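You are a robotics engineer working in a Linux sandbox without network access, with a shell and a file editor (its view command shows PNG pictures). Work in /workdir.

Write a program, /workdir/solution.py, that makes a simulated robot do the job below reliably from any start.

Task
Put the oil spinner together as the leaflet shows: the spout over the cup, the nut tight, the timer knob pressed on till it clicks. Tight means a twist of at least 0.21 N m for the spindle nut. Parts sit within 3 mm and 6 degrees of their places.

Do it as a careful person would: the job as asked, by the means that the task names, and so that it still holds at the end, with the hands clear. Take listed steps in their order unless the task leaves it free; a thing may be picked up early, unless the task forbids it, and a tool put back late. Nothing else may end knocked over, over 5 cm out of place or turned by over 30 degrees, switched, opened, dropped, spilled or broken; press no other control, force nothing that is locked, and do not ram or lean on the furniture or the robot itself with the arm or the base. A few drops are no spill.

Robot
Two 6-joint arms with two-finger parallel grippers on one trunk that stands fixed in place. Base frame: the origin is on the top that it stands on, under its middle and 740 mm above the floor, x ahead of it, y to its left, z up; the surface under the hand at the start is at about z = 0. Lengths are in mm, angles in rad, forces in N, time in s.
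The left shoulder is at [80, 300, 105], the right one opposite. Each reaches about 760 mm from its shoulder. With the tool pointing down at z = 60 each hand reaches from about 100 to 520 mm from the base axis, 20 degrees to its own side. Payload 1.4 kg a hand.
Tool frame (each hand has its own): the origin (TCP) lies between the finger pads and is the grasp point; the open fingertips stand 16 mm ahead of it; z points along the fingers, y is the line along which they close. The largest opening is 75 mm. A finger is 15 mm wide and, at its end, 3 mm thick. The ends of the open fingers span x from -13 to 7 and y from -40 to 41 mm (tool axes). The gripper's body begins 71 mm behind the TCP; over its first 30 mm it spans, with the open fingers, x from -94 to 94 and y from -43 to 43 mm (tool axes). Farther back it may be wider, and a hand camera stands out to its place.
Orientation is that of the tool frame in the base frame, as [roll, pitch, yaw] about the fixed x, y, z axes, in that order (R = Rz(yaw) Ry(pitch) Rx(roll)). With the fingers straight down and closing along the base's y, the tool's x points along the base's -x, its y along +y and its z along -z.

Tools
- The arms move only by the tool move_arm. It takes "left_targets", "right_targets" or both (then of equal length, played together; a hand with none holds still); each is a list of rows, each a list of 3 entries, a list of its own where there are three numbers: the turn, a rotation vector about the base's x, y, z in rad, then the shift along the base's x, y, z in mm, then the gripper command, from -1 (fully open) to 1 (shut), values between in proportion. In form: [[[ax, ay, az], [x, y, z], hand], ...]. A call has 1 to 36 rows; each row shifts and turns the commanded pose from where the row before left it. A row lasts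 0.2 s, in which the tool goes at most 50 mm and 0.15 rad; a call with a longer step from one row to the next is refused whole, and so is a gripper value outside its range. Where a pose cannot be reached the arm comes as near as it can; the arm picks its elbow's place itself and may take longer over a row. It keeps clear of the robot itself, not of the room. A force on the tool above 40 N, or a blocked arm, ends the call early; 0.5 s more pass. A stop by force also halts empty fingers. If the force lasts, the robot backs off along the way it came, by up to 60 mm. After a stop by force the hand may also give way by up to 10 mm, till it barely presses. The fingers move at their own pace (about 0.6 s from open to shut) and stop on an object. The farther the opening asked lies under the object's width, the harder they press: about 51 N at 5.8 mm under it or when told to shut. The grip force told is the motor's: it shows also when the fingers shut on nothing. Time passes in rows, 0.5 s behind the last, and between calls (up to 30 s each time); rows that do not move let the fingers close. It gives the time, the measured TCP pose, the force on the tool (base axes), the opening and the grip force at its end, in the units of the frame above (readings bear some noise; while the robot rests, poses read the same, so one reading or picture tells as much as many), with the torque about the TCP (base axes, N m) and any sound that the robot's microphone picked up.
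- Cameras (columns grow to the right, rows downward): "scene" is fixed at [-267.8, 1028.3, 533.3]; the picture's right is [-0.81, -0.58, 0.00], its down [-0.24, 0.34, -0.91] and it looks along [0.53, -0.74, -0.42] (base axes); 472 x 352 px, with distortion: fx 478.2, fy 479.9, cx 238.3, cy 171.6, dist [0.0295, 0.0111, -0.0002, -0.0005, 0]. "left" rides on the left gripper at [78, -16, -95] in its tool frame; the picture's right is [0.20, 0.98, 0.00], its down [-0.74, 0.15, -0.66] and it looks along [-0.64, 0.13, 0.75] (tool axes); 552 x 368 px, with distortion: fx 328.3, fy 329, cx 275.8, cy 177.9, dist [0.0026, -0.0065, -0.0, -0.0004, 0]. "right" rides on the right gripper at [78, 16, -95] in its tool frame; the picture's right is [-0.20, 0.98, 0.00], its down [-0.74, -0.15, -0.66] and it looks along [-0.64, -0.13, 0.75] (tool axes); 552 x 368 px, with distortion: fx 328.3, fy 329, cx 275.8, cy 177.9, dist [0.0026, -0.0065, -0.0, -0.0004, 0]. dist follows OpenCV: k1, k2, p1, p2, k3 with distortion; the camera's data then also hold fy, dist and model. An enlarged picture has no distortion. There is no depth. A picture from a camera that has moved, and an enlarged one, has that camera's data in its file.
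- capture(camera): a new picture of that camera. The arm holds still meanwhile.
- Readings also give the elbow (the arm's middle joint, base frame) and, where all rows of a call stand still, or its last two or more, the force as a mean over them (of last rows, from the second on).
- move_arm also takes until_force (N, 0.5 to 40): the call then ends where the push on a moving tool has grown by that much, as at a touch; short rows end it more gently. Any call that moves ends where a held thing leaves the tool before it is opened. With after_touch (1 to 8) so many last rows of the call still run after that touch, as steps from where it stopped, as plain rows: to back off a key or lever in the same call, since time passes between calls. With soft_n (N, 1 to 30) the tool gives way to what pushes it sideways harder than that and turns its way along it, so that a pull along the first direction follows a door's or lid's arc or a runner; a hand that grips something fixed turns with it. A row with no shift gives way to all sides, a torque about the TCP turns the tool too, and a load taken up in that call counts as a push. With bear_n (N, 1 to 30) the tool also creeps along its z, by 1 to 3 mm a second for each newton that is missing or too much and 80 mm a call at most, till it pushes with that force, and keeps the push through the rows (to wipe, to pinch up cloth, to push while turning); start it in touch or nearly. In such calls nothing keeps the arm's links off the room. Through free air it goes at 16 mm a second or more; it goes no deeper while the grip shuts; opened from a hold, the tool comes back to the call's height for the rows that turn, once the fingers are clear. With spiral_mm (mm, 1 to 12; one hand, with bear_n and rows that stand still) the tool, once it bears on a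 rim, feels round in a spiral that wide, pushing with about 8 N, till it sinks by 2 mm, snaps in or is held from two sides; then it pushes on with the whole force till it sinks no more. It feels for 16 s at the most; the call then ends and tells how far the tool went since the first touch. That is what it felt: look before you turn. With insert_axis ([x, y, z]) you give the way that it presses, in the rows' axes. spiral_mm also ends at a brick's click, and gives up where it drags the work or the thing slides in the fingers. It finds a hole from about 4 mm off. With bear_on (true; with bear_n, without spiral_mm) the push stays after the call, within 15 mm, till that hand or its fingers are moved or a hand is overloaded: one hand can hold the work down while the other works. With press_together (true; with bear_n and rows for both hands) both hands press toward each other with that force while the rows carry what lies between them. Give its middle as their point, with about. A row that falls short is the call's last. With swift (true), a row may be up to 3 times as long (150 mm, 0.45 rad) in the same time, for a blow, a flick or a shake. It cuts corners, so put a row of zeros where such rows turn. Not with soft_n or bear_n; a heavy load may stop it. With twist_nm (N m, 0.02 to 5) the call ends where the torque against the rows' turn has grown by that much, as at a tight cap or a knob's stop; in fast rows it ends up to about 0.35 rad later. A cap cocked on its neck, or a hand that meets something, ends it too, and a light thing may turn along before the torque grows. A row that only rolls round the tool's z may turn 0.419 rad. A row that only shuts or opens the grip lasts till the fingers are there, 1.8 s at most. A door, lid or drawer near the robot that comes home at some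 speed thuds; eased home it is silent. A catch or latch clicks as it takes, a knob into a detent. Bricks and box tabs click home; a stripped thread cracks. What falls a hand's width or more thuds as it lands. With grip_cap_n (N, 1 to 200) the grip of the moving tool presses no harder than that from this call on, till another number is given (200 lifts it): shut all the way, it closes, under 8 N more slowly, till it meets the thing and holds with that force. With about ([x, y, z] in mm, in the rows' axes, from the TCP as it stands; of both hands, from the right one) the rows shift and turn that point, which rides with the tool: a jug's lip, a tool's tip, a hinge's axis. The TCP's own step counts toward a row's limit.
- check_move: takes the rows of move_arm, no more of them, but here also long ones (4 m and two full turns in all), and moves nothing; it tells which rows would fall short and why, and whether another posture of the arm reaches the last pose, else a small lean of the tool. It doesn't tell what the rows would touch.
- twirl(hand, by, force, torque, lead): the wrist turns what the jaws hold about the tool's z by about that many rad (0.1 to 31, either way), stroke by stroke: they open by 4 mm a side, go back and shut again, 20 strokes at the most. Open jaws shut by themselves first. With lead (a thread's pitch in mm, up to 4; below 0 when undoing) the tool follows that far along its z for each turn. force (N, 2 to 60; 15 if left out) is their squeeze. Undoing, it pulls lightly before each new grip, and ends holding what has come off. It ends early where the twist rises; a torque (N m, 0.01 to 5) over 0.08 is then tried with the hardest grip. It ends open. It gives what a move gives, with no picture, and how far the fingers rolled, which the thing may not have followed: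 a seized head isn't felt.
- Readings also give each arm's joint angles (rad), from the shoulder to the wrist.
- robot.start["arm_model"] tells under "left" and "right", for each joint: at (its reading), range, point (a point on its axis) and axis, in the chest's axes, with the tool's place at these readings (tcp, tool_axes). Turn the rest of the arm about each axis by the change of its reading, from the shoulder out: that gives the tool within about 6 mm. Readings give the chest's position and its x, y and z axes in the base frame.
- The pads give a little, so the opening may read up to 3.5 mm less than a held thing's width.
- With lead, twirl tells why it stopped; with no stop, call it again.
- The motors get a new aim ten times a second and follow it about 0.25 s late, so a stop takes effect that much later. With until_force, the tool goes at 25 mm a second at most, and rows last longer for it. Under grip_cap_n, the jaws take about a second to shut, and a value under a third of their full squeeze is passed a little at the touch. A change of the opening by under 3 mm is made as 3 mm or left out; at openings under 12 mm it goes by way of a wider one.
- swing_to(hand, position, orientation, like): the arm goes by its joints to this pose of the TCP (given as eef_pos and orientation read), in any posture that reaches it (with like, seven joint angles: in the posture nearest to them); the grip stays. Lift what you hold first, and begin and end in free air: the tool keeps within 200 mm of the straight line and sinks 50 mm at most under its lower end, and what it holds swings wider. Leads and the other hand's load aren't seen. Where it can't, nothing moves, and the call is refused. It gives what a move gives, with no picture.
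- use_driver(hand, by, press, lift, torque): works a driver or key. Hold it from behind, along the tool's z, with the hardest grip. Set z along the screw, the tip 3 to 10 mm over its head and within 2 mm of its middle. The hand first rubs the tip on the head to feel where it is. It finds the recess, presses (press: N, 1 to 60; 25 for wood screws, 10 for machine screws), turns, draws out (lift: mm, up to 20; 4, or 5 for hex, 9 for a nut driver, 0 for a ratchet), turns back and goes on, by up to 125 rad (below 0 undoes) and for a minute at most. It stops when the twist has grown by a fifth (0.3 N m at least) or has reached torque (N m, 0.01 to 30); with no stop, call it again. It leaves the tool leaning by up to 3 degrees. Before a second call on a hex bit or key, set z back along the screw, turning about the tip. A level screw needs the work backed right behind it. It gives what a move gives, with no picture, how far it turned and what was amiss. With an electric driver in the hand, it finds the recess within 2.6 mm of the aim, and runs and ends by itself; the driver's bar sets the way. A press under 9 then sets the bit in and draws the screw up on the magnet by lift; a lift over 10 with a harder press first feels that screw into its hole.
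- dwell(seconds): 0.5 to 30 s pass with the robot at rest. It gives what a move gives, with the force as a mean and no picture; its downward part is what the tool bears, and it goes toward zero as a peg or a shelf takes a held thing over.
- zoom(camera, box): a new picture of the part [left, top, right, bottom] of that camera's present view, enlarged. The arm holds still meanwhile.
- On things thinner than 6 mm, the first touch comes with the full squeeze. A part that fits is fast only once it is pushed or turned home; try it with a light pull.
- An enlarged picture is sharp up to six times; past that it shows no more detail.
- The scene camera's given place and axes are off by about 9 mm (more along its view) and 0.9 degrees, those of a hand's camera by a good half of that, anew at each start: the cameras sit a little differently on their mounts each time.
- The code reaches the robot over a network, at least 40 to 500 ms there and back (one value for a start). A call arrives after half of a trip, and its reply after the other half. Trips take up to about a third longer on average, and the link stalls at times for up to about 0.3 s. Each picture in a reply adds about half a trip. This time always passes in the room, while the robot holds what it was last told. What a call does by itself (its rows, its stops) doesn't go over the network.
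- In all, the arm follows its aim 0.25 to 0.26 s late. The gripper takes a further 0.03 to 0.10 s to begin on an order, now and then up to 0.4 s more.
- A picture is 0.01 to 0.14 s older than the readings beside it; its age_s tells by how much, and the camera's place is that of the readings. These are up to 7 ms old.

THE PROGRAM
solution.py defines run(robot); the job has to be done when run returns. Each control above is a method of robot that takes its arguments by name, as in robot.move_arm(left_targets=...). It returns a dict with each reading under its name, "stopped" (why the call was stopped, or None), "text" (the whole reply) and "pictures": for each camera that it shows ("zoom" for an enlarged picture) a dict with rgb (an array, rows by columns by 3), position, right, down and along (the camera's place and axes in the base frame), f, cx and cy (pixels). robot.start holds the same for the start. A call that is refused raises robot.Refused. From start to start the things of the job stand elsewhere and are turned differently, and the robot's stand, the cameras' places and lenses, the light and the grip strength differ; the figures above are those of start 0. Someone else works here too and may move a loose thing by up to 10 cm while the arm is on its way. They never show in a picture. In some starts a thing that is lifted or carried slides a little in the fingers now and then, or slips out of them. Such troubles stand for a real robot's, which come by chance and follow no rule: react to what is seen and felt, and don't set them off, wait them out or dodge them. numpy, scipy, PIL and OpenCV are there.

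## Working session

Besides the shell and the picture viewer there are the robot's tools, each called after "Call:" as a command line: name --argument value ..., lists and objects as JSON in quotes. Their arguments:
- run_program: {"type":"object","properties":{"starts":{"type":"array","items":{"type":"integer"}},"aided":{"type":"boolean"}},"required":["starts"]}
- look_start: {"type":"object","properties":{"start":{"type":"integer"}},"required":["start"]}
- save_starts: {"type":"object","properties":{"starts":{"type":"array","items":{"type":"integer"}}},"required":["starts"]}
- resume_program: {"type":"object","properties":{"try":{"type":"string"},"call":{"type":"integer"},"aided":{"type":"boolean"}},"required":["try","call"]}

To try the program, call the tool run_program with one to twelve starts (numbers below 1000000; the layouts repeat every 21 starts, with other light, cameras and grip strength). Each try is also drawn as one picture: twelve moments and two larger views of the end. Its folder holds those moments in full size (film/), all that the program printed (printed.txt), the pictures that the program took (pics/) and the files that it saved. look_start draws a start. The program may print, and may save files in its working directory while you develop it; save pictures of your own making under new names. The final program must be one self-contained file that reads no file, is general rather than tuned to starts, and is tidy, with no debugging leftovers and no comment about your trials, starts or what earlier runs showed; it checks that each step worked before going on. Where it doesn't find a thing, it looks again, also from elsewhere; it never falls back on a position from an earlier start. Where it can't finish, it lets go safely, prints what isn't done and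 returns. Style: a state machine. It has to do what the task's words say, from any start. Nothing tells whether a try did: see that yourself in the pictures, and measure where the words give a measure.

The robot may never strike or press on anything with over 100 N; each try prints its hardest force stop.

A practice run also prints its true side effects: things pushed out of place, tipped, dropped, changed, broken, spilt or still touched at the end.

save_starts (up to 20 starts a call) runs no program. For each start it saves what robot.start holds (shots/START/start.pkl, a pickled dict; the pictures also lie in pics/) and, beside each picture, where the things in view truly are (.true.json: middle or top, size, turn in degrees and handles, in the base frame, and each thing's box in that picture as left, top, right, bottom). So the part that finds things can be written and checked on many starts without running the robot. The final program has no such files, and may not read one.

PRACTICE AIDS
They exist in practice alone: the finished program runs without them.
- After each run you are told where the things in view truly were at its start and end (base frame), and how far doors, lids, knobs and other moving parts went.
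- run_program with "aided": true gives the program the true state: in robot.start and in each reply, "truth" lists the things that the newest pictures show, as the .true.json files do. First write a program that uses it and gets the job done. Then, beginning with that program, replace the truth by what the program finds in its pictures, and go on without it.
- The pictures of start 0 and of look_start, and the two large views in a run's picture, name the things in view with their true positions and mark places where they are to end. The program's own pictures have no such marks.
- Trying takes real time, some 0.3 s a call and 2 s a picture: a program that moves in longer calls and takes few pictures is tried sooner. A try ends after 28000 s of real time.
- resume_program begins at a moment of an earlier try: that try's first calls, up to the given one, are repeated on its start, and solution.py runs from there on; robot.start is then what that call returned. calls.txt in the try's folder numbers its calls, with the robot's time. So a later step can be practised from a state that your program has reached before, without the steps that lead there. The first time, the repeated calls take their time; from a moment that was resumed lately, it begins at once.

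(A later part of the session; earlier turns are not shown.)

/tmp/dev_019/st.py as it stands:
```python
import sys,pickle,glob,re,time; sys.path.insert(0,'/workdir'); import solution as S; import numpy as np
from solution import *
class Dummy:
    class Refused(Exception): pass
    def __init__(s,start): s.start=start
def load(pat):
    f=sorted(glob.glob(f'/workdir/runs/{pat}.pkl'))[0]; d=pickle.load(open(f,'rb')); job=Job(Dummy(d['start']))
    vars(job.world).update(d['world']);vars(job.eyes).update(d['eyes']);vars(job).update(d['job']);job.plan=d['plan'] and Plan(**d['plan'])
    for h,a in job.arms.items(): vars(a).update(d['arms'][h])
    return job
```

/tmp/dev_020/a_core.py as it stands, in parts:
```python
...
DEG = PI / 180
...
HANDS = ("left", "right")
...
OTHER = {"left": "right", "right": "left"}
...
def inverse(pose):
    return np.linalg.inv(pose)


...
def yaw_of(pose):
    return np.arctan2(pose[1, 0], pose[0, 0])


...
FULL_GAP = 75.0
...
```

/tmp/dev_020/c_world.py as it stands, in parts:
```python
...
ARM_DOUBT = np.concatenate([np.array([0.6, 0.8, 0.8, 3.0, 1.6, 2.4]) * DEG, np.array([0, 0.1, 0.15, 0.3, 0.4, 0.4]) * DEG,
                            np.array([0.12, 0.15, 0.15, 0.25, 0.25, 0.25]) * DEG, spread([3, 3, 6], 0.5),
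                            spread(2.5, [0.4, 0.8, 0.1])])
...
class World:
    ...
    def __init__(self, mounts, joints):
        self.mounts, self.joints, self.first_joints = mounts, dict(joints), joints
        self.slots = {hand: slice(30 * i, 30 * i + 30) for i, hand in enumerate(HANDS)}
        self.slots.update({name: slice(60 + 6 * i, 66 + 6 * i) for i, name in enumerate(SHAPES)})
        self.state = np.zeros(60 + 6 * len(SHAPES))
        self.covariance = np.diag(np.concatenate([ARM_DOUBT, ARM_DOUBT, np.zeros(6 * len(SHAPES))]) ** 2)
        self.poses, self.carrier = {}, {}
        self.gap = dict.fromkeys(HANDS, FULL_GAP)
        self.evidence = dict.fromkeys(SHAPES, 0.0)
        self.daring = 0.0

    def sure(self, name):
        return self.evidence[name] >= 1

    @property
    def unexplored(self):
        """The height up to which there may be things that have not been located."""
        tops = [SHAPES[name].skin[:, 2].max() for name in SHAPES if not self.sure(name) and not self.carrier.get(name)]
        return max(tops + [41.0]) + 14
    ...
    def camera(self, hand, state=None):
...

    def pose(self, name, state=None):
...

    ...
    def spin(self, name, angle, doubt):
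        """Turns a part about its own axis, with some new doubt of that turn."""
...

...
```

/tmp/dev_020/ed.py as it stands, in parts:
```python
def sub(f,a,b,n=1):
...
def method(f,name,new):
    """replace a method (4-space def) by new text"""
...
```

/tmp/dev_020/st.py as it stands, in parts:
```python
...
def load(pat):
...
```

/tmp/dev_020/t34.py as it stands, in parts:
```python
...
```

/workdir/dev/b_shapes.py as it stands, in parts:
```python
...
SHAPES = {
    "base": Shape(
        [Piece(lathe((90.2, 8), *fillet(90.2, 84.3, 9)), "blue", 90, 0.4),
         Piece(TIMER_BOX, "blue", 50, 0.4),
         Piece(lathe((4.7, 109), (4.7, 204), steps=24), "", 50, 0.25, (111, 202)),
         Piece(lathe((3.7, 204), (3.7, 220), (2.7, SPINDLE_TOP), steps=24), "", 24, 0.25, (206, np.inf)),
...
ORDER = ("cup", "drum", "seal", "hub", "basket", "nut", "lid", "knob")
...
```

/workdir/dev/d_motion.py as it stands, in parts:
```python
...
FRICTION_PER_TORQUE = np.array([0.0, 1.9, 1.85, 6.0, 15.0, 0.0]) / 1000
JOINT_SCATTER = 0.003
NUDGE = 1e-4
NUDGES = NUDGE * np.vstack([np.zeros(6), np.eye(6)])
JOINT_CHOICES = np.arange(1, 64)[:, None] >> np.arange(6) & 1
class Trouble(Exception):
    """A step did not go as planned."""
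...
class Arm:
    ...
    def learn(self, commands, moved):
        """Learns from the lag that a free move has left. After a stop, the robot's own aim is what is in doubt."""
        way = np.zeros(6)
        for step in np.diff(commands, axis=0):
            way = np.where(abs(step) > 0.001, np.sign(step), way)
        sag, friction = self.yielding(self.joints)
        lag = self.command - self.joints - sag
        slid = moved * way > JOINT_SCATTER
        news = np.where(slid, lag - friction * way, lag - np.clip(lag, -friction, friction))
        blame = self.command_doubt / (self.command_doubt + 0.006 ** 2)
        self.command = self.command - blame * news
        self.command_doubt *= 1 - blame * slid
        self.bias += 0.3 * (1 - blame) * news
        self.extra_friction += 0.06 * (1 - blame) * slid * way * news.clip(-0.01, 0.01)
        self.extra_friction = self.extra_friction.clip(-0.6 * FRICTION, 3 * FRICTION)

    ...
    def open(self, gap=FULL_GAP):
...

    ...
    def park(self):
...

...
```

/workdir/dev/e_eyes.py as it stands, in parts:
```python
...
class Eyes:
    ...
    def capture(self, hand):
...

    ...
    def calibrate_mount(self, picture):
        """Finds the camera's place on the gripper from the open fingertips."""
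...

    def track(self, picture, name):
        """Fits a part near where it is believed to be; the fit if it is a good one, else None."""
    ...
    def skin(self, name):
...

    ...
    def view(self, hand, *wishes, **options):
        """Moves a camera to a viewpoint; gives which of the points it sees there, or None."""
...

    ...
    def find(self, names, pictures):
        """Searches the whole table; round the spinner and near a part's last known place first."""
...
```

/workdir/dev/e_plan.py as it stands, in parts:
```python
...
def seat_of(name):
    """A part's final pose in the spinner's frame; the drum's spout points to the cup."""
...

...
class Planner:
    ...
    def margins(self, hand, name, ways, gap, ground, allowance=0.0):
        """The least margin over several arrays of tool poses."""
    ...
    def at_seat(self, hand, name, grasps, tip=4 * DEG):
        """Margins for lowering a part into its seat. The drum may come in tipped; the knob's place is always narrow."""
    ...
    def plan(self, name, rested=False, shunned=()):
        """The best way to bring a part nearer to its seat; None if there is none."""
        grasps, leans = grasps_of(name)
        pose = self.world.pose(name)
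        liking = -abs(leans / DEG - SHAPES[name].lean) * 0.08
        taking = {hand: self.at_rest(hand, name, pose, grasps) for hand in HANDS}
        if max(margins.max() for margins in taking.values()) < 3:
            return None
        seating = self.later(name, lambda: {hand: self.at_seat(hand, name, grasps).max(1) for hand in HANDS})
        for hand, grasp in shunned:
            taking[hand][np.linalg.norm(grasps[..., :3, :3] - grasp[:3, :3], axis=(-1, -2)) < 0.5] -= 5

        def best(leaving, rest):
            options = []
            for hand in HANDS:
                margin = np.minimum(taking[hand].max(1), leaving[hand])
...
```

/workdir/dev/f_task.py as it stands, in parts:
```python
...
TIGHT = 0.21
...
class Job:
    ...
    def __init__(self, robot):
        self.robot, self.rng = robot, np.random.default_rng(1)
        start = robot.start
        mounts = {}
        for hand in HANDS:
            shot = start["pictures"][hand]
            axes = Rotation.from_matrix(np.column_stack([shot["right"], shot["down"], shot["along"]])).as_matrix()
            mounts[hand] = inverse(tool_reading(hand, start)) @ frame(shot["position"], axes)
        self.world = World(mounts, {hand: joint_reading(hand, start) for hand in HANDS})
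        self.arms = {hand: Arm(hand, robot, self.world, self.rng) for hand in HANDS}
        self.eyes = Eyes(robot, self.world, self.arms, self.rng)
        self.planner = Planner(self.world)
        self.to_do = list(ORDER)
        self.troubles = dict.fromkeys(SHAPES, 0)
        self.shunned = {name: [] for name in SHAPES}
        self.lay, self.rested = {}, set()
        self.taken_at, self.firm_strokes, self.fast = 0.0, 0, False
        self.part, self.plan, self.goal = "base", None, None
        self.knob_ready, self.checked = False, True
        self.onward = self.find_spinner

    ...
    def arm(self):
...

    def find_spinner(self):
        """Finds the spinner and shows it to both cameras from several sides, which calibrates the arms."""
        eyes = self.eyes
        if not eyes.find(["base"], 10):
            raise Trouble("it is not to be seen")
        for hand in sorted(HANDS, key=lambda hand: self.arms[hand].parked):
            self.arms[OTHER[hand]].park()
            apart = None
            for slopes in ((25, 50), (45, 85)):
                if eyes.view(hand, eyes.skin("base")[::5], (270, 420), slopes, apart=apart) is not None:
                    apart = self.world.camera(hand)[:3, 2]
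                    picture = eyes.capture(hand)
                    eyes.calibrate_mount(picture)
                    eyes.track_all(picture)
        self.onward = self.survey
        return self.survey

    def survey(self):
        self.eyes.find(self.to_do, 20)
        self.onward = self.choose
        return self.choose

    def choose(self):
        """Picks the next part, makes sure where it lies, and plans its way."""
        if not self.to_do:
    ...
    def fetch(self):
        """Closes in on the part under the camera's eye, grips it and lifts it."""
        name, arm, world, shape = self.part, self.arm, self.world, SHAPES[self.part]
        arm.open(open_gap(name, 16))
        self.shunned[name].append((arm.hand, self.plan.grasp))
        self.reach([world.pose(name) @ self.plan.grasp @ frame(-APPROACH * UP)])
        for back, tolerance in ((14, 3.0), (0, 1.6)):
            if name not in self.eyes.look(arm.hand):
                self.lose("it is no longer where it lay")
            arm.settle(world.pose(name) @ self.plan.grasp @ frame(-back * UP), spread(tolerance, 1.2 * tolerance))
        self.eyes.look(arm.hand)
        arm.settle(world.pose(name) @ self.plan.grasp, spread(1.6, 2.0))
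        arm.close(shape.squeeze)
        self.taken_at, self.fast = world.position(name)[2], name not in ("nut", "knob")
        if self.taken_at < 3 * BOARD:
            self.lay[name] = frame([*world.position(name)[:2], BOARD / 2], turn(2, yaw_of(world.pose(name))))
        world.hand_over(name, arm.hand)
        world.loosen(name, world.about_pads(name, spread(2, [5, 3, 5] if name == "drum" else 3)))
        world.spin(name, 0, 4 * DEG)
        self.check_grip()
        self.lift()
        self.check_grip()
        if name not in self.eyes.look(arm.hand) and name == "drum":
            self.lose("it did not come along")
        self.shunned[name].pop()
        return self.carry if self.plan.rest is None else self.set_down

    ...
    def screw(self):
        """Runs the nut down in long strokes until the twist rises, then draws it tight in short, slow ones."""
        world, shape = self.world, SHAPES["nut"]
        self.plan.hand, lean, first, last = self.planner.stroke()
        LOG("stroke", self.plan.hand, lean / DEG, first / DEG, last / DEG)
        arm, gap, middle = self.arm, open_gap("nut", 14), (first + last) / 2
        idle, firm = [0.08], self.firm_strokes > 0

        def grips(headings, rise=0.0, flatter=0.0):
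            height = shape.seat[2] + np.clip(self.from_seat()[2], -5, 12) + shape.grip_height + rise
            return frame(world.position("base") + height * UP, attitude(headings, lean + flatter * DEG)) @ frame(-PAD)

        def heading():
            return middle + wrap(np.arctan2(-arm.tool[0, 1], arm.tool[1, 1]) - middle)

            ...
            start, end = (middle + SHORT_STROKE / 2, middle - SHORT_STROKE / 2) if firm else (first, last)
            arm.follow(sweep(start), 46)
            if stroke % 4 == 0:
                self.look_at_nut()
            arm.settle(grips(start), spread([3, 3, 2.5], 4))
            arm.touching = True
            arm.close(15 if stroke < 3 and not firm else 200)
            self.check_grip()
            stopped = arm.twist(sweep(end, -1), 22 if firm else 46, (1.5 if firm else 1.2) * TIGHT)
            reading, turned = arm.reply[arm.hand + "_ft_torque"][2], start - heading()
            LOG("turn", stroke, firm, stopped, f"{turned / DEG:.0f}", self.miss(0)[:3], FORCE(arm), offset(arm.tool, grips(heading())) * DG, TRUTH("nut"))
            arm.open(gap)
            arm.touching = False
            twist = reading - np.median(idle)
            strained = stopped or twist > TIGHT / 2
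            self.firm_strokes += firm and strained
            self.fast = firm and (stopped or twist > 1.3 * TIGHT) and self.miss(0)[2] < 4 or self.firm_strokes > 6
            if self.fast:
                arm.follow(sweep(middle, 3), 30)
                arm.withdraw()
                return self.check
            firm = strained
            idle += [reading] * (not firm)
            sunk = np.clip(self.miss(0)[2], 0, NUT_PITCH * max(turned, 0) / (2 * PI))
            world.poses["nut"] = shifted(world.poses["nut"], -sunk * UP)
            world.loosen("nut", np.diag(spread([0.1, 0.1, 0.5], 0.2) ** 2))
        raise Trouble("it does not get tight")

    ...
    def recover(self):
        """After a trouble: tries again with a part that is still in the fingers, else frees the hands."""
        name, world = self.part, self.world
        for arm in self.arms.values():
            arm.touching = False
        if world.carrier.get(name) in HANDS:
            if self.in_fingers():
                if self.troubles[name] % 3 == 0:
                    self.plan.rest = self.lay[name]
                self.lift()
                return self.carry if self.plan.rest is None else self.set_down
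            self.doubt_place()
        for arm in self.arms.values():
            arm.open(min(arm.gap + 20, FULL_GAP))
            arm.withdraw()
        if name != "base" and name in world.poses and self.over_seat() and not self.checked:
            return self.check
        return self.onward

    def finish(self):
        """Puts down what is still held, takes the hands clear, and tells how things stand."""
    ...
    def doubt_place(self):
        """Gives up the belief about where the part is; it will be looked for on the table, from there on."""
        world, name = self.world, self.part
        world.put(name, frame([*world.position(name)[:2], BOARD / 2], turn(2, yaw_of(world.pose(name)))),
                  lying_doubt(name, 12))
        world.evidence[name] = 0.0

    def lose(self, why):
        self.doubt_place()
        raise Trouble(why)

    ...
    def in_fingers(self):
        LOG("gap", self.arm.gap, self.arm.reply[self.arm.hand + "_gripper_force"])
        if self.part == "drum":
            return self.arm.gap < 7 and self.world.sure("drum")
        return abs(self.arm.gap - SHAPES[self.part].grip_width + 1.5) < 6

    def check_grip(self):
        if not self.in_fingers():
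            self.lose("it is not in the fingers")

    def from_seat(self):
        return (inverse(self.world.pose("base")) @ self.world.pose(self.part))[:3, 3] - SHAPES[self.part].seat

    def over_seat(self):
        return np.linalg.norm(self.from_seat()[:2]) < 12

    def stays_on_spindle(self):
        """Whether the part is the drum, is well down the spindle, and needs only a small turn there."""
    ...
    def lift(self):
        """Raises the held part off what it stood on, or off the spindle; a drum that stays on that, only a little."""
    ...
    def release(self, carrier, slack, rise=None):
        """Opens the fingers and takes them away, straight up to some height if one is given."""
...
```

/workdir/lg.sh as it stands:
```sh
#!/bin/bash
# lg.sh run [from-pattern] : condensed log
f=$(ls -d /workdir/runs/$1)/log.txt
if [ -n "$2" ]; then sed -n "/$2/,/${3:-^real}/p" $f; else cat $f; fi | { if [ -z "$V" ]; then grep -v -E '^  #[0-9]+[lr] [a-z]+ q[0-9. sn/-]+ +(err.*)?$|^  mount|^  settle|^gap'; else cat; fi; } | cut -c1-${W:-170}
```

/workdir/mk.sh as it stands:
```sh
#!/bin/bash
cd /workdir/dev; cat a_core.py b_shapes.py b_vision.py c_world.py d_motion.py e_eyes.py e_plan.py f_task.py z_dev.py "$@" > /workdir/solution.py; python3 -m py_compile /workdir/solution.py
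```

```bash
cd /workdir; V=1 W=150 ./lg.sh 021_start28 "== fetch knob #546" | grep -v -E "settle|doubt|^gap| (cup|seal|hub|basket|nut|lid|drum|base|spout) q" | head -120
```

```text
== fetch knob #546 t1107 right lean 70 m6 rest None
  #549 move_arm STOP None ["right hand out of reach, approached as far as the arm can: row 3 (row 3: the arm would meet the robot's body; short by 18.
knob: the right arm stopped: out of reach
== recover knob #549 t1114
== choose knob #552 t1118
anchor [ 0.6 -0.   0.1 -0.1 -0.7 -0.1]
  #558l knob q0.79 s3 n46 7/9  err [-2.5  0.3 -3.4] tilt 0.8/0
== fetch knob #558 t1132 left lean -0 m5 rest None
  #562l knob q0.60 s3 n78 6/5  err [-2.4  0.1 -3.3] tilt 1.3/0
  #564l knob q0.54 s1 n83 6/5  err [-2.3  0.1 -3.4] tilt 1.4/0
  #566l knob q0.54 s0 n85 6/5  err [-2.2  0.1 -3.4] tilt 1.3/0
  #569l knob q0.40 s0 n74 4/3  err [-2.4 -0.9 -3. ] tilt 0.4/1
== carry knob #569 t1150
  #571l knob q0.40 s0 n74 4/4  err [-2.1  0.3 -3. ] tilt 1.0/2
  #573l knob q0.41 s0 n74 4/4  err [-2.5  0.6 -2.2] tilt 0.4/2
  #575l knob q0.40 s0 n74 4/4  err [-2.6  0.9 -2.2] tilt 0.5/2
  #576r knob q0.67 s13 n51 7/5  err [-2.6  0.3 -3.2] tilt 1.1/2
== enter knob #576 t1160
  #586l knob q0.45 s0 n74 5/4  err [-3.4  0.3 -4.1] tilt 1.1/1
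  #587r knob q0.85 s1 n30 9 REJ 
align [ 3.1 -0.8  0.2 -0.9 -0.6 -8.3] 0.7 ['base', 'knob']
  #597l knob q0.43 s0 n74 5/4  err [-3.4  0.4 -3.5] tilt 1.4/3
  #598r knob q0.83 s4 n37 9/3  err [-3.4  0.7 -2.9] tilt 2.0/3
align [ 2.2  4.7  0.5  1.4  1.4 -1.9] 0.5 ['base', 'knob']
  #607l knob q0.44 s0 n74 5/4  err [-2.6  0.8 -2.4] tilt 0.4/2
  #608r knob q0.76 s3 n41 8/5  err [-2.9  0.4 -3.2] tilt 0.6/2
align [4.3 2.2 0.2 0.5 0.3 0.9] 0.5 ['base', 'knob']
  #617l knob q0.44 s0 n74 5/4  err [-2.9 -0.4 -4.4] tilt 1.7/0
  #618r knob q0.89 s1 n31 9  err [-2.9 -0.2 -4. ] tilt 1.5/0
align [ 1.9 -2.1  0.4 -1.5  0.7 -6.8] 0.4 ['base', 'knob']
  #627l knob q0.44 s0 n74 5/4  err [-3.1  0.6 -3.9] tilt 0.7/2
  #628r knob q0.81 s0 n37 9/3  err [-3.1  0.7 -3.7] tilt 0.8/2
align [ 3.   4.3 -0.4  0.5  0.7  0.1] 0.5 ['base', 'knob']
  #637l knob q0.45 s0 n74 5/4  err [-2.5  0.6 -2.8] tilt 0.9/1
  #638r knob q0.81 s2 n39 9/5  err [-2.7  0.3 -3.5] tilt 0.9/1
align [ 2.3  3.7 -0.2  0.1  1.   0.6] 0.5 ['base', 'knob']
  #647l knob q0.44 s0 n74 5/4  err [-3.8 -0.2 -3.1] tilt 1.5/1
  #648r knob q0.84 s1 n31 8  err [-3.8 -0.1 -3.9] tilt 1.4/1
align [ 1.7 -2.2  0.4 -1.3  0.7 -6.6] 0.4 ['base', 'knob']
knob: it does not line up
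== recover knob #648 t1229
== carry knob #648 t1229
  #650l knob q0.43 s0 n74 5/4  err [-3.4 -1.1 -4.7] tilt 3.2/3
  #652l knob q0.42 s0 n74 5/4  err [-2.8 -1.5 -5. ] tilt 4.5/5
  #655l knob q0.44 s0 n74 5/4  err [-2.4 -0.9 -5. ] tilt 4.7/5
  #656r knob q0.34 s18 n74 3/4 REJ 
== enter knob #656 t1242
  #659 move_arm STOP stopped in row 2 (left hand): the force on the tool passed its limit at 42 N (the readings are from after the stop); the commande
knob: the left arm stopped: stopped in row 2 (left hand): the force on the tool passed its limit at 42 N (the readings are from after the stop); the c
== recover knob #659 t1247
== set_down knob #659 t1247
  #664l knob q0.62 s1 n74 6/6  err [-3.7  1.  -0.7] tilt 9.0/8
touch 6 lag 0.8 [ 8.3  4.7  2.8  0.4 -0.9  0.3] F[0.9 0.3 4.6] T[0. 1. 0.]
touch 9 lag 3.7 [ 8.1  4.3  2.7  0.4 -0.9  0.4] F[-0.2 -0.1  5.7] T[ 3. -3.  0.]
touch 12 lag 6.4 [ 8.3  4.4  2.4  0.3 -0.6  0.6] F[ 0.2  1.7 12.6] T[ 9. -4.  2.]
== choose knob #675 t1287
anchor [-0.1 -0.1  0.  -0.   0.   0.1]
  #679l knob q0.71 s7 n41 5/8  err [-4.2  3.   1.3] tilt 2.2/22
== fetch knob #679 t1294 left lean -10 m6 rest None
  #682l knob q0.62 s9 n73 7/5  err [-4.9  1.7 -1. ] tilt 3.3/22
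  #684l knob q0.53 s1 n84 5/5  err [-4.8  1.4 -1.2] tilt 4.0/22
  #687l knob q0.56 s2 n84 5/6  err [-5.2  1.6 -1.5] tilt 4.6/22
  #690l knob q0.80 s15 n71 8/7  err [-4.8  0.9 -1. ] tilt 18.3/22
== carry knob #690 t1309
knob: it cannot be seated as it is held
== recover knob #690 t1309
== set_down knob #690 t1309
  #693l knob q0.68 s1 n69 7/6  err [-3.5 -0.2 -1.5] tilt 1.0/5
touch 6 lag 0.5 [ 2.6  0.3  4.2  0.1 -0.4  0.3] F[ 0.6 -0.8  0.8] T[-1.  2.  0.]
touch 9 lag 0.7 [ 2.9  0.4  1.4  0.1 -0.6  0.3] F[ 0.9 -0.4  0.5] T[ 0. -2.  0.]
touch 12 lag 3.6 [ 3.1  0.3  1.3  0.1 -0.6  0.3] F[1.1 2.  3.3] T[ 2. -2.  6.]
touch 15 lag 6.1 [ 3.6  0.6  0.9  0.2 -0.9  0.1] F[-0.2  1.2  7.4] T[10. -6.  1.]
== choose knob #700 t1326
  #703l knob q0.59 s4 n63 6/6  err [-4.7 -1.   2.1] tilt 1.1/17
== fetch knob #703 t1331 left lean -10 m6 rest None
  #707l knob q0.66 s11 n74 7/6  err [-6.4 -0.3  2.4] tilt 4.2/17
  #709l knob q0.68 s5 n84 7/7  err [-6.7 -0.2  2.2] tilt 6.1/17
  #711l knob q0.58 s3 n85 5/7  err [-7.  -0.1  1.9] tilt 7.1/17
  #714l knob q0.80 s11 n71 9/7  err [-5.3  0.7  0.2] tilt 18.2/22
== carry knob #714 t1344
  #717l knob q0.40 s0 n64 4/4  err [-4.1  0.3 -1.1] tilt 2.0/5
  #718l knob q0.40 s0 n64 4/4  err [-3.8 -0.1 -2.4] tilt 2.8/5
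  #721l knob q0.40 s0 n64 4/4  err [-3.2  0.2 -2.5] tilt 0.7/3
  #722l knob q0.41 s0 n64 4/4  err [-3.2  0.3 -2.8] tilt 1.0/3
== enter knob #723 t1361
  #727l knob q0.41 s0 n63 5/4  err [-3.7  0.4 -3. ] tilt 0.6/2
align [ 0.3  0.   0.3 -0.3 -0.4  0.1] 0.7 ['base', 'knob']
descend -0.5 [-0.6 -1.5  6.6 -0.3  0.1 -0.2] F[-1.1 -1.1  6.2] T[ 0.  6. -1.]
  #730l knob q0.40 s0 n65 4/3  err [-3.7  0.5 -3.3] tilt 0.6/2
entered [-0.5 -2.  -2.  -0.5 -0.1 -0.5]
  #734l knob q0.42 s0 n64 5/4  err [-4.1  0.1 -2.2] tilt 0.6/2
align [ 0.6  0.2  0.1 -0.6 -0.1 -0.4] 0.6 ['base', 'knob']
descend -0.5 [ 1.2 -0.2  0.5 -0.9 -0.1 -0.4] F[-1.1  0.1  1.7] T[ 1. -1. -2.]
  #737l knob q0.40 s0 n63 4/4  err [-3.3  0.2 -2.8] tilt 0.9/2
entered [ 0.8 -0.  -8.5 -0.9 -0.1 -0.4]
== press knob #738 t1375
push 8 [ 3.3  1.  -3.4 -0.7 -0.6 -0.1] F[0.  0.6 8.4] T[ -1. -11.  -1.]
push 11 [ 3.5  1.  -3.9 -0.8 -0.7 -0.1] F[ 0.2  0.5 11.8] T[-2. -5. -4.]
  #741 move_arm STOP None ['heard: snap']
push 14 [ 3.9  0.8 -4.9 -0.9 -0.6 -0. ] F[ 1.5  0.1 13.2] T[  6. -10.   0.]
== check knob #748 t1391
  #751l knob q0.81 s2 n87 8/9  err [-4.4  1.5 -2.1] tilt 2.9/0
CHECK knob {'base', 'drum', 'knob'} [ 0.9 -1.4 -2.3  2.6 -1.2  0. ]
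== choose knob #751 t1396
== finish knob #751 t1396
The oil spinner is put together.
real 1767s (robot 1592) cpu 146 calls 755 pics 233 rss 290
```

```bash
cd /workdir; V=1 W=150 ./lg.sh 021_start28 "== enter knob #576" "#608r" | grep -E "settle|align"; python3 dev/t34.py 021_start28 left 570 598 | cut -c1-170;  python3 dev/t34.py 021_start28 left 647 660 | cut -c1-170; grep -h "#549 move" runs/021_start28/log.txt | cut -c1-400;  grep -h "out of reach" runs/021_start27/log.txt | cut -c1-400; W=150 ./lg.sh 021_start27 "== fetch lid #605" "== check" | tail -12
```

```text
  settle [-3.7 -0.4  1.4 -0.6  0.6  0.1]
  settle [-3.7 -0.4  0.9 -0.4  0.6 -0.7]
  settle [-3.3 -0.6  0.2 -0.3  0.6 -1.2]
  settle [-2.9 -0.7  0.4 -0.3  0.5 -1.2]
  settle [-2.9 -1.1  0.4 -0.3  0.4 -0.7]
  settle [-2.6 -2.1  0.1 -0.6  0.1  0.3]
  settle [-3.   1.   0.7  0.3  0.6 -2.9]
  settle [-1.2  0.6  0.9  0.3  0.7 -6.5]
align [ 3.1 -0.8  0.2 -0.9 -0.6 -8.3] 0.7 ['base', 'knob']
  settle [-1.8 -7.  -0.6 -1.4 -0.  -1.4]
  settle [-2.4 -2.9  0.3 -0.3  0.5 -5.2]
  settle [-0.6 -6.6 -0.8 -1.2 -1.   0.4]
  settle [-0.5 -3.7  0.1 -0.5 -0.7 -1.7]
  settle [-0.6 -2.6  0.3 -0.1 -0.7 -3. ]
  settle [-0.4 -1.2  0.5  0.4 -0.6 -4.3]
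  settle [ 0.3 -3.3  0.6 -0.3 -1.3 -1.7]
  settle [ 0.2 -3.1  0.7 -0.3 -1.3 -1.6]
align [ 2.2  4.7  0.5  1.4  1.4 -1.9] 0.5 ['base', 'knob']
  settle [-0.7 -5.1  0.5 -0.9 -1.8 -1.9]
  settle [-0.7 -2.  -0.3  0.3 -1.7 -4.1]
  settle [-2.3 -5.9  0.7 -1.1 -0.3 -0. ]
  settle [-3.  -1.4  0.7  0.3  0.1 -4.2]
  settle [-1.5 -2.   0.2  0.3 -0.8 -2.1]
  settle [-1.9 -4.1  0.2 -0.5 -0.9  2.2]
  settle [-2.4 -0.9  0.9  0.4 -0.4 -0.8]
  settle [-2.2 -1.   0.5  0.4 -0.7 -0.1]
570 5 q [-82.8  10.3  96.5  70.5  -2.3 -24.3] lag [ 0.1 -0.4  0.3 -0.3 -0.2  0.9] [-0.6 -2.5  0.7] []
572 4 q [-83.1   9.9  96.9  69.8  -1.4 -23.3] lag [-0.5 -0.3  0.3 -0.4  0.7  0.6] [ 1.  -1.4  1.1] []
577 4 q [-81.4   8.5  98.9  68.1  -1.2 -24.3] lag [ 0.4  0.2  0.1 -0.1  1.5 -0.9] [-3.7 -3.5  2.2] []
578 2 q [-81.5   8.7  98.8  68.3  -1.2 -25. ] lag [-0.   2.2 -0.5  0.1  1.9 -1. ] [-3.4  1.   1.2] []
579 2 q [-81.5   8.8  98.9  68.2  -1.2 -25.5] lag [-0.1  2.2 -0.7  0.4  2.3 -1.2] [-3.2  1.3  0.5] []
580 2 q [-81.5   8.8  98.8  68.2  -1.1 -25.5] lag [-0.1  1.  -0.6  0.3  2.6  0.5] [-2.5 -1.7  1.1] []
581 2 q [-81.5   8.9  98.7  68.2  -1.  -25. ] lag [-0.1  0.9 -0.5  0.3  2.9  0.5] [-1.7 -0.6 -1.5] []
582 2 q [-81.5   9.   98.7  67.9  -0.7 -24. ] lag [-0.1  2.3 -0.6  0.6  3.1  0.7] [-3.4  0.3  1. ] []
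583 2 q [-81.7   8.9  98.8  68.8  -1.1 -27.1] lag [-0.   1.1 -0.7  0.6  2.2 -1.5] [-4.4  0.7 -0.4] []
584 2 q [-81.7   8.8  98.8  68.8  -1.4 -30.7] lag [-0.1  1.2 -0.7  0.2  2.3 -1.4] [-2.7 -0.3 -0.6] []
585 2 q [-81.7   8.9  98.8  68.9  -1.3 -32. ] lag [-0.1  1.  -0.6  0.1  2.3 -1.4] [-3.2  0.3  0.1] []
588 7 q [-81.3   8.8  98.8  66.8  -0.6 -25.6] lag [ 0.9  1.1 -0.7  1.1  3.4  1. ] [-4.3 -1.  -0.6] []
589 2 q [-81.5   8.8  98.8  68.1  -1.1 -29.2] lag [ 0.2  1.1 -0.6  1.7  3.  -1.3] [-3.4 -0.8 -0.5] []
590 2 q [-81.6   9.1  98.8  66.8   0.5 -23.6] lag [ 0.3  2.2 -0.6  2.1  4.1  1.1] [-3.5 -1.5  0.1] []
591 2 q [-81.6   9.   98.8  67.6   0.2 -25.7] lag [ 0.3  1.2 -0.6  2.7  3.3 -0.9] [-5.  -1.  -0.3] []
592 2 q [-81.7   9.   98.7  68.    0.2 -26.9] lag [ 0.4  1.  -0.5  2.6  3.3 -1.1] [-4.8 -2.6 -0.7] []
593 2 q [-81.8   9.1  98.7  68.4   0.1 -28.1] lag [ 0.3  1.  -0.6  2.5  3.4 -0.9] [-5.1 -0.8 -1. ] []
594 2 q [-81.8   9.1  98.6  67.8   0.8 -25.5] lag [ 0.3  1.  -0.6  2.4  4.1  1. ] [-2.5 -1.4 -2.7] []
595 2 q [-81.8   9.1  98.6  67.9   0.8 -25.4] lag [ 0.2  1.1 -0.6  3.4  3.3 -0.2] [-3.  -2.  -0.8] []
596 2 q [-81.8   9.1  98.6  67.9   0.8 -25.4] lag [ 0.3  1.1 -0.6  3.6  3.3 -0.1] [-2.7 -2.1 -1.7] []
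649 6 q [-81.3  11.9  80.1  85.2   3.  -20.5] lag [ 0.5  1.5 -1.4  2.7  3.3  0.7] [-3.2  0.4 -1.2] []
651 5 q [-81.3   7.5  90.9  74.9   1.3 -23.4] lag [ 3.1  1.8  2.7  3.8  4.2 -1.3] [-15.5  -8.7  13.4] []
657 6 q [-82.    6.3  94.1  71.    2.7 -22.8] lag [3.9 6.1 5.  3.  2.9 0.5] [-19.6  -7.2  26.9] []
658 2 q [-82.8   7.1  94.2  70.9   5.  -21.5] lag [3.2 6.7 5.5 4.  3.  1. ] [-16.1  -6.4  27.5] []
659 2 q [-82.9   6.4  93.6  70.5   5.  -21.2] lag [ 5.6  8.4  6.8  4.4 -1.1 -0.6] [ 0.7 -0.9  1.9] ['stopped in row 2 (left hand): the force on the tool passed its limit 
  #549 move_arm STOP None ["right hand out of reach, approached as far as the arm can: row 3 (row 3: the arm would meet the robot's body; short by 18.0 mm and 0.07 rad)"]
  #657 move_arm STOP None ["right hand out of reach, approached as far as the arm can: row 1 (row 1: the arm can't take that pose from this posture; short by 0.0 mm and 0.052 rad)"]
lid: the right arm stopped: out of reach
align [ 0.4 -0.1  0.2 -0.3  0.3 -0.7] 0.5 ['base', 'lid', 'spout']
descend -1.5 [ 0.2  0.2  3.3 -0.   0.7 -0.8] F[2.7 3.  0.9] T[-7.  5.  1.]
  #655r drum q0.20 s2 n47 2/2 REJ 
  #655r basket q0.22 s0 n55 3/2/0/0 REJ 
  #655r nut q0.27 s1 n81 3/1/5 REJ 
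  #656l basket q0.43 s0 n118 5/4/2/-/2 REJ 
entered [ 0.5 -0.2 -5.9 -0.1  0.7 -1. ]
== lower lid #656 t1336
  #657 move_arm STOP None ["right hand out of reach, approached as far as the arm can: row 1 (row 1: the arm can't take that pose from this posture; s
lid: the right arm stopped: out of reach
== recover lid #657 t1338
== check lid #659 t1341
```

```bash
cd /workdir; cat > dev/t46.py <<'E'
import sys; sys.path.insert(0,'/workdir/dev')
from st import *
import collections
out=collections.defaultdict(list)
for f in sorted(glob.glob('/workdir/runs/02[01]_start*/st*.pkl')):
    d=pickle.load(open(f,'rb'))
    for h,a in d['arms'].items(): out[f.split('/')[3]].append(abs(a['bias'])/DEG)
allb=np.vstack([np.array(v) for v in out.values()])
print(np.percentile(allb,[50,90,99,99.7],axis=0).round(2))
for k,v in out.items(): print(k,np.max(v,0).round(1))
E
OMP_NUM_THREADS=1 python3 dev/t46.py; cat dev/b_shapes.py | sed -n 1,150p; grep -h -B3 "left the tool\|not in the fingers" runs/01[789]_start*/log.txt runs/02*_start*/log.txt | grep -E "^==|^[a-z]+: " | cut -c1-90
```

```text
[[ 0.2  0.1  0.2  0.1  0.2  0.1]
 [ 0.8  0.3  0.6  0.5  0.8  0.5]
 [ 2.   2.3  2.4  4.3  2.3  1.6]
 [ 2.9  3.5  3.9 17.7  7.5  2.1]]
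020_start13 [ 3.5  3.6  4.3 23.3  9.6  1.4]
020_start14 [1.1 0.7 1.  0.8 1.1 0.6]
020_start15 [ 0.9  3.9  4.5 17.7  6.3  2.1]
020_start17 [2.9 5.  4.6 3.  5.4 2.4]
020_start18 [1.4 0.6 1.2 0.5 0.9 1.1]
020_start19 [0.8 0.5 1.1 1.4 0.9 0.6]
020_start2 [0.5 0.5 0.6 0.6 0.8 0.8]
020_start3 [1.5 1.4 2.  1.6 1.2 0.8]
020_start5 [1.2 1.6 2.4 0.7 1.1 1. ]
020_start6 [0.7 2.7 2.  4.3 1.  1.1]
020_start7 [1.6 0.9 1.5 1.  1.3 1.5]
020_start8 [1.2 0.8 0.9 0.5 1.6 1. ]
021_start20 [1.3 1.3 3.  1.8 1.3 0.7]
021_start23 [2.  0.4 0.6 0.7 1.4 1.1]
021_start27 [1.2 0.7 0.8 0.7 0.7 0.7]
021_start28 [2.8 3.5 2.5 4.9 7.5 0.9]
021_start34 [0.7 0.4 0.5 2.1 0.7 2.5]
021_start36 [1.2 1.6 2.7 0.5 2.3 1.7]
021_start38 [1.1 0.7 0.9 1.4 1.2 0.9]


# ---------------------------------------------------------------- shapes

HOVER = 8.0


@dataclass
class Piece:
    """A convex piece whose outline, between two heights, shows as an edge."""
    points: np.ndarray
    colour: str = ""
    samples: int = 48
    slack: float = 0.25
    heights: tuple = (-np.inf, np.inf)


@dataclass
class Shape:
    """A part: its edges, its bulk as upright cylinders (x, y, radius, low, high, wall), its grip and its seat.

    entry is the height at which it meets the spinner, fall how far it may slide down the spindle
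    by itself, and play how well it must line up (mm sideways, degrees of tilt, degrees of turn).
    """
    pieces: list
    solids: list
    radius: float
    height: float
    colour: str = ""
    mass: float = 0.02
    grip_height: float = 0.0
    grip_width: float = 0.0
    squeeze: float = 25.0
    lean: float = 25.0
    most_tilt: float = 35.0
    seat: tuple = (0, 0, 0)
    entry: float = 0.0
    fall: float = 0.0
    play: tuple = (1.2, 2.0, 12.0)
    skin: np.ndarray = field(init=False)
    opaque: list = None

    def __post_init__(self):
        self.opaque = self.opaque or self.solids
        self.hover = self.entry - self.seat[2] + HOVER
        self.footprint = max(radius for x, y, radius, *_ in self.solids if x == y == 0)
        self.skin = np.vstack([lathe((radius, low), (radius, (low + high) / 2), (radius, high), at=(x, y),
                                     steps=int(6 + radius / 4)) for x, y, radius, low, high, _ in self.solids])


def lathe(*profile, at=(0, 0), steps=64):
    angles = np.linspace(0, 2 * PI, steps, endpoint=False)
    return np.vstack([np.column_stack([at[0] + r * np.cos(angles), at[1] + r * np.sin(angles), np.full(steps, z)])
                      for r, z in profile])


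def fillet(radius, height, size):
    return [(radius - size + size * np.cos(a), height - size + size * np.sin(a)) for a in np.linspace(0, PI / 2, 5)]


def block(xs, ys, zs):
    return np.array([[x, y, z] for x in xs for y in ys for z in zs], float)


def washer(radius, height, bevel, colour):
    body = lathe((radius - bevel, 0), (radius, bevel), (radius, height - bevel), (radius - bevel, height))
    return [Piece(body, colour, 70), Piece(lathe((6.9, height)), "", 16)]


BOARD = 8.0
SPINDLE_TOP = 222.0
TIMER_X = 116.8
RING_X = -130.0
TIMER_BOX = np.vstack([lathe((3.3, 6), *fillet(3.3, 55.1, 3.3), at=(x, y), steps=16)
                       for x in (73, 142) for y in (-26.8, 26.8)])
SPOUT = Piece(np.vstack([lathe((5.8, 0), steps=20)[:, ::-1] + end for end in ([88.7, 0, 9.6], [128.3, 0, 8.6])]),
              "", 34, 0.3)
PRONG = np.vstack([block((-96.1, -91.4), (7.6, 12.6), (70, 96.9)), block((-96.1, -91.4), (11, 12.6), [102.9])])
LID_KNOB = [(0, 0, 15.6, 46.8, 60, 0), (0, 0, 11.8, 34, 46.8, 0)]
SHAPES = {
    "base": Shape(
        [Piece(lathe((90.2, 8), *fillet(90.2, 84.3, 9)), "blue", 90, 0.4),
         Piece(TIMER_BOX, "blue", 50, 0.4),
         Piece(lathe((4.7, 109), (4.7, 204), steps=24), "", 50, 0.25, (111, 202)),
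         Piece(lathe((3.7, 204), (3.7, 220), (2.7, SPINDLE_TOP), steps=24), "", 24, 0.25, (206, np.inf)),
         Piece(lathe((15.1, 85), (15.1, 104.4), (10.5, 109)), "", 20, 0.4),
         Piece(lathe((3, 55), (3, 67.5), (2, 69), at=(TIMER_X, 0), steps=24), "", 14, 0.25, (56, np.inf))]
        + [Piece(PRONG * [1, side, 1], "black", 14, 0.4, (84, np.inf)) for side in (1, -1)],
        [(0, 0, 90.2, 6, 78, 0), (0, 0, 84, 78, 84.5, 0), (0, 0, 15, 84, 107, 0), (0, 0, 4.5, 107, SPINDLE_TOP, 0),
         (TIMER_X, 0, 3, 55, 69, 0), (RING_X, 0, 32, 0, 15, 3), (-94, -10, 3.2, 70, 103, 0), (-94, 10, 3.2, 70, 103, 0)]
        + [(x, y, 17, 0, 55, 0) for x in (95, 113, 131) for y in (-15, 15)]
        + [(x, 0, radius, 0, 5, 0) for x, radius in ((-120, 58), (0, 105), (105, 55))],
        90.5, 80, "blue"),
    "cup": Shape(
        [Piece(lathe((25.4, 0), (26.4, 1), (28, 56)), "yellow", 70), Piece(lathe((26.4, 56)), "", 40)],
        [(0, 0, 27.2, 0, 56, 2)], 28, 56, "yellow",
        grip_height=42, grip_width=55, squeeze=9, seat=(RING_X, 0, 8), entry=16, play=(1.0, 2.0, 12.0)),
    "drum": Shape(
        [Piece(lathe((90, 126.5), (89, 128)), "", 80, 0.3), Piece(lathe((86, 127)), "", 80, 0.3),
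         Piece(lathe((85.8, 0), (89, 3.2), (89, 120)), "", 70, 0.4, (-1, 118)), Piece(lathe((19.4, 16.8)), "", 16, 0.5)],
        [(0, 0, 89, 0, 128, 3), (0, 0, 87, 0, 2, 0), (0, 0, 19.5, 0, 17, 3)]
        + [(x, 0, 6, 3, 15, 0) for x in (98, 110, 122)],
        88, 128, "steel", mass=0.35, grip_height=108, grip_width=3, squeeze=200, lean=52, most_tilt=14,
        seat=(0, 0, 85), entry=SPINDLE_TOP, play=(1.3, 0.9, 0.6)),
    "seal": Shape(washer(22, 12, 1.5, "red"), [(0, 0, 22, 0, 12, 0)], 21, 12, "red",
                  grip_height=10.5, grip_width=44, squeeze=14, seat=(0, 0, 109), entry=SPINDLE_TOP, fall=55),
    "hub": Shape(washer(27, 16, 0.8, "brass"), [(0, 0, 27, 0, 16, 0)], 26.5, 16, "brass", mass=0.2,
                 grip_height=11.5, grip_width=54, squeeze=30, seat=(0, 0, 121), entry=SPINDLE_TOP, fall=45),
    "basket": Shape(
        [Piece(lathe((75, 68.5), (74, 70)), "", 80, 0.3), Piece(lathe((72.4, 69)), "", 80, 0.3),
         Piece(lathe((10.7, 3), (10.7, 70)), "", 40, 0.3, (10, np.inf)), Piece(lathe((5.6, 69)), "black", 14, 0.4),
         Piece(lathe((74.4, 0), (74.4, 66)), "", 40, 0.8, (4, 64))],
        [(0, 0, 75, 0, 70, 2.5), (0, 0, 73, 0, 2, 0), (0, 0, 10.7, 0, 70, 0)], 73.7, 70, "steel", mass=0.2,
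        grip_height=54, grip_width=21.4, squeeze=35, seat=(0, 0, 137), entry=SPINDLE_TOP, play=(0.9, 1.0, 12.0)),
    "nut": Shape(
        [Piece(lathe((15.2, 9.9), (15.8, 10.5), (15.8, 23.4), (15.2, 24)), "black", 60),
         Piece(lathe((7.8, 0), (7.8, 9.9)), "black", 24), Piece(lathe((4.2, 24)), "", 12)],
        [(0, 0, 16, 10, 24, 0), (0, 0, 7.8, 0, 10, 0)], 15.5, 24, "black",
        grip_height=19, grip_width=32, squeeze=22, lean=32, most_tilt=60,
        seat=(0, 0, 207), entry=SPINDLE_TOP, play=(0.7, 1.5, 12.0)),
    "lid": Shape(
        [Piece(lathe((14.6, 46.8), (15.6, 47.8), *fillet(15.6, 60, 2)), "black", 44),
         Piece(lathe((11.8, 34), (11.8, 46.8)), "black", 16, 0.4), Piece(lathe((92, 7.3), (92, 9.3)), "", 100, 0.4),
         Piece(lathe((86, 10), (45.5, 33.3)), "", 100, 0.4, (14, np.inf))],
        LID_KNOB + [(0, 0, 92, 7, 11, 0), (0, 0, 84.5, 0, 16, 0), (0, 0, 70, 16, 25, 0), (0, 0, 52, 25, 33.5, 0)],
        15, 60, "black", mass=0.12,
        grip_height=55, grip_width=31, squeeze=30, lean=35, seat=(0, 0, 205.5), entry=213,
        play=(0.9, 1.0, 12.0), opaque=LID_KNOB),
    "knob": Shape(
        [Piece(lathe((15, 0), (15, 12), (13.2, 20), (12, 21)), "white", 60),
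         Piece(lathe((12.7, 20.5)), "white", 30, 0.7)], [(0, 0, 15, 0, 21, 0)],
        13.5, 21, "white", grip_height=13, grip_width=30, squeeze=200, lean=0, most_tilt=80,
        seat=(TIMER_X, 0, 60.5), entry=69, play=(0.6, 1.5, 8.0)),
}
ORDER = ("cup", "drum", "seal", "hub", "basket", "nut", "lid", "knob")

# A finger, from its inner face outwards: height along the tool, reach along -x, thickness.
FINGER_LEVELS = [(16, -6, 3.5), (7, -14, 5), (-4, -25, 7.5), (-15, -38, 12), (-27, -54, 17), (-36, -72, 22),
                 (-43, -96, 27), (-57, -96, 28), (-70, -94, 22)]
FINGER = np.vstack([block(np.linspace(6.5, reach, int((6.5 - reach) / 11) + 2), (1, thickness), [z])
                    for z, reach, thickness in FINGER_LEVELS])
FINGER_PLANES = np.unique(ConvexHull(FINGER).equations.round(5), axis=0)
HOUSING = block(np.linspace(-94, 6, 7), np.linspace(-43, 43, 6), (-71, -88))
HOUSING_PLANES = np.unique(ConvexHull(np.vstack([HOUSING, block((-75, -13), (-31, 31), [-200])])).equations.round(5),
                           axis=0)
TIP = np.vstack([block((5.4, -5.3), (1.1, 2.7), [16]), block((6.4, -6.3), (1.1, 3.7), [15]),
                 block((6.5, -23.1), (1.1, 7), [-4])])
FINGERTIPS = [Piece((TIP + [0, FULL_GAP / 2, 0]) * [1, side, 1], "black", 50, 0.2, (-2, np.inf)) for side in (1, -1)]
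PAD = np.array([0.0, 0.0, 10.0])
FINGER_END = np.array([0.0, 0.0, 16.0])
== carry hub #297 t587
hub: the left arm stopped: stopped in row 5 (left hand): the held thing left the tool; the
== recover hub #298 t590
hub: it is not in the fingers
== carry basket #363 t683
basket: the right arm stopped: stopped in row 7 (right hand): the held thing left the tool
== recover basket #364 t686
basket: it is not in the fingers
== carry nut #438 t799
nut: the right arm stopped: stopped in row 7 (right hand): the held thing left the tool; t
== recover nut #439 t802
nut: it is not in the fingers
nut: the left arm stopped: stopped in row 16 (left hand): the held thing left the tool; th
nut: the left arm stopped: stopped in row 19 (left hand): the held thing left the tool; th
nut: the left arm stopped: stopped in row 13 (left hand): the held thing left the tool; th
nut: the left arm stopped: stopped in row 18 (left hand): the held thing left the tool; th
nut: the left arm stopped: stopped in row 17 (left hand): the held thing left the tool; th
nut: the left arm stopped: stopped in row 14 (left hand): the held thing left the tool; th
== carry lid #810 t1681
lid: the right arm stopped: stopped in row 10 (right hand): the held thing left the tool; 
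== recover lid #1073 t1384
== carry lid #1073 t1384
lid: the right arm stopped: stopped in row 4 (right hand): the held thing left the tool; t
== carry cup #42 t94
cup: the left arm stopped: stopped in row 6 (left hand): the held thing left the tool; the
== set_down knob #495 t1010
knob: the left arm stopped: stopped in row 7 (left hand): the held thing left the tool; th
== carry knob #554 t1127
knob: the right arm stopped: stopped in row 16 (right hand): the held thing left the tool;
drum: the left arm stopped: stopped in row 8 (left hand): the held thing left the tool; th
```

```bash
cd /workdir; cp -r dev /tmp/dev_021; cat > dev/p3.py <<'E'
import sys; sys.path.insert(0,'/workdir/dev')
from ed import *
sub('c_world.py','''        self.state = np.zeros(60 + 6 * len(SHAPES))
        self.covariance = np.diag(np.concatenate([ARM_DOUBT, ARM_DOUBT, np.zeros(6 * len(SHAPES))]) ** 2)
        self.poses, self.carrier = {}, {}
        self.gap = dict.fromkeys(HANDS, FULL_GAP)
        self.evidence = dict.fromkeys(SHAPES, 0.0)
        self.daring = 0.0
''','''        self.gap = dict.fromkeys(HANDS, FULL_GAP)
        self.daring = 0.0
        self.forget()

    def forget(self):
        """Starts afresh, with nothing seen."""
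        self.state = np.zeros(60 + 6 * len(SHAPES))
        self.covariance = np.diag(np.concatenate([ARM_DOUBT, ARM_DOUBT, np.zeros(6 * len(SHAPES))]) ** 2)
        self.poses, self.carrier = {}, {}
        self.evidence = dict.fromkeys(SHAPES, 0.0)
''')
method('f_task.py','find_spinner','''
    def find_spinner(self):
        """Finds the spinner and shows it to both cameras from several sides, which calibrates the arms.

        That holds only if it stands still meanwhile, so the hand that saw it first also sees it last.
        """
        eyes, world, sights = self.eyes, self.world, {}
        self.part, self.onward = "base", self.find_spinner
        world.forget()
        if not eyes.find(["base"], 10):
            raise Trouble("it is not to be seen")
        first, second = sorted(HANDS, key=lambda hand: self.arms[hand].parked)
        for hand, slopes in ((first, (25, 50)), (second, (25, 50)), (second, (45, 85)), (first, (45, 85))):
            self.arms[OTHER[hand]].park()
            if eyes.view(hand, eyes.skin("base")[::5], (270, 420), slopes, apart=sights.get(hand)) is not None:
                sights[hand] = world.camera(hand)[:3, 2]
                picture = eyes.capture(hand)
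                eyes.calibrate_mount(picture)
                fit = eyes.track(picture, "base")
                if (not fit or fit.quality < 0.52 or fit.surprise > 14) and self.troubles["base"] < 4:
                    raise Trouble("it is no longer where it stood")
        self.onward = self.survey
        return self.survey
''')
sub('f_task.py','''        if name != "base" and name in world.poses and self.over_seat() and not self.checked:
            return self.check
''','''        if name != "base" and name in world.poses and self.over_seat() and not self.checked:
            return self.check
        if name == ORDER[0] and self.troubles[name] % 3 == 0:
            return self.find_spinner
''')
sub('f_task.py','''            if self.in_fingers():
                if self.troubles[name] % 3 == 0:
                    self.plan.rest = self.lay[name]
                self.lift()
                return self.carry if self.plan.rest is None else self.set_down
            self.doubt_place()
''','''            if not self.in_fingers():
                self.doubt_place()
            elif not self.lifted:
                self.release("base" if self.over_seat() else None, 16)
            else:
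                if self.troubles[name] % 3 == 0:
                    self.plan.rest = self.lay[name]
                self.lift()
                return self.carry if self.plan.rest is None else self.set_down
''')
sub('f_task.py','''        self.check_grip()
        self.lift()
        self.check_grip()
''','''        self.lifted = False
        self.check_grip()
        self.lift()
        self.lifted = True
        self.check_grip()
''')
sub('f_task.py','self.knob_ready, self.checked = False, True','self.knob_ready, self.lifted, self.checked = False, False, True')
sub('f_task.py','return self.arm.gap < 7 and self.world.sure("drum")','return 0.6 < self.arm.gap < 7 and self.world.sure("drum")')
sub('f_task.py','''        world.evidence[name] = 0.0

''','''        world.evidence[name] = 0.0
        if name == "drum":
            self.eyes.spout_views = []

''')
sub('f_task.py','idle, firm = [0.08], self.firm_strokes > 0','idle, firm, limit = [0.08], self.firm_strokes > 0, 1.2')
sub('f_task.py','(1.5 if firm else 1.2) * TIGHT)','(1.5 if firm else limit) * TIGHT)')
sub('f_task.py','''            firm = strained
''','''            limit = min(limit + 0.2 * (firm and not strained), 1.8)
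            firm = strained
''')
sub('d_motion.py','self.bias += 0.3 * (1 - blame) * news','self.bias = np.clip(self.bias + 0.3 * (1 - blame) * news, -MOST_BIAS, MOST_BIAS)\n        self.adrift |= abs(self.bias).max() > 0.7 * MOST_BIAS')
sub('d_motion.py','JOINT_SCATTER = 0.003\n','JOINT_SCATTER = 0.003\nMOST_BIAS = 0.055\n')
sub('e_plan.py','''        if max(margins.max() for margins in taking.values()) < 3:
''','''        from_seat = inverse(self.world.pose("base") @ seat_of(name)) @ pose
        if name == "drum" and np.linalg.norm(from_seat[:2, 3]) < 12:
            taking = {hand: np.minimum(taking[hand], self.at_seat(hand, name, from_seat @ grasps)) for hand in HANDS}
        if max(margins.max() for margins in taking.values()) < 3:
''')
E
cd dev; python3 p3.py; cd ..; ./mk.sh x.py; python3 dev/lint.py; cat > dev/t47.py <<'E'
import sys; sys.path.insert(0,'/workdir/dev')
from st import *
j=load('021_start36/st0183_fetch');w=j.world
for tw in (0,30,-60,100,180):
    w.spin('drum',tw*DEG,0)
    t=time.time();p=j.planner.plan('drum');print(yaw_of(inverse(w.pose('base')@seat_of('drum'))@w.pose('drum'))/DEG,p and (p.hand,p.margin,np.arctan2(-p.grasp[2,0],-p.grasp[2,2])/DEG,None if p.rest is None else p.rest[:3,3]),time.time()-t)
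    w.spin('drum',-tw*DEG,0)
print(j.lay['drum'][:3,3])
E
OMP_NUM_THREADS=1 timeout 100 python3 dev/t47.py
```

```text
unused ['os']
100.71356818906844 None 0.9484174251556396
130.71349444177832 None 0.9666533470153809
40.71464778409642 ('left', np.float64(21.518553924739795), np.float64(50.0), None) 0.9278087615966797
-159.28532784937198 None 0.9298646450042725
-79.28643181093157 ('left', np.float64(11.109125138360131), np.float64(55.0), None) 0.9270193576812744
[444.9 408.3   4. ]
```

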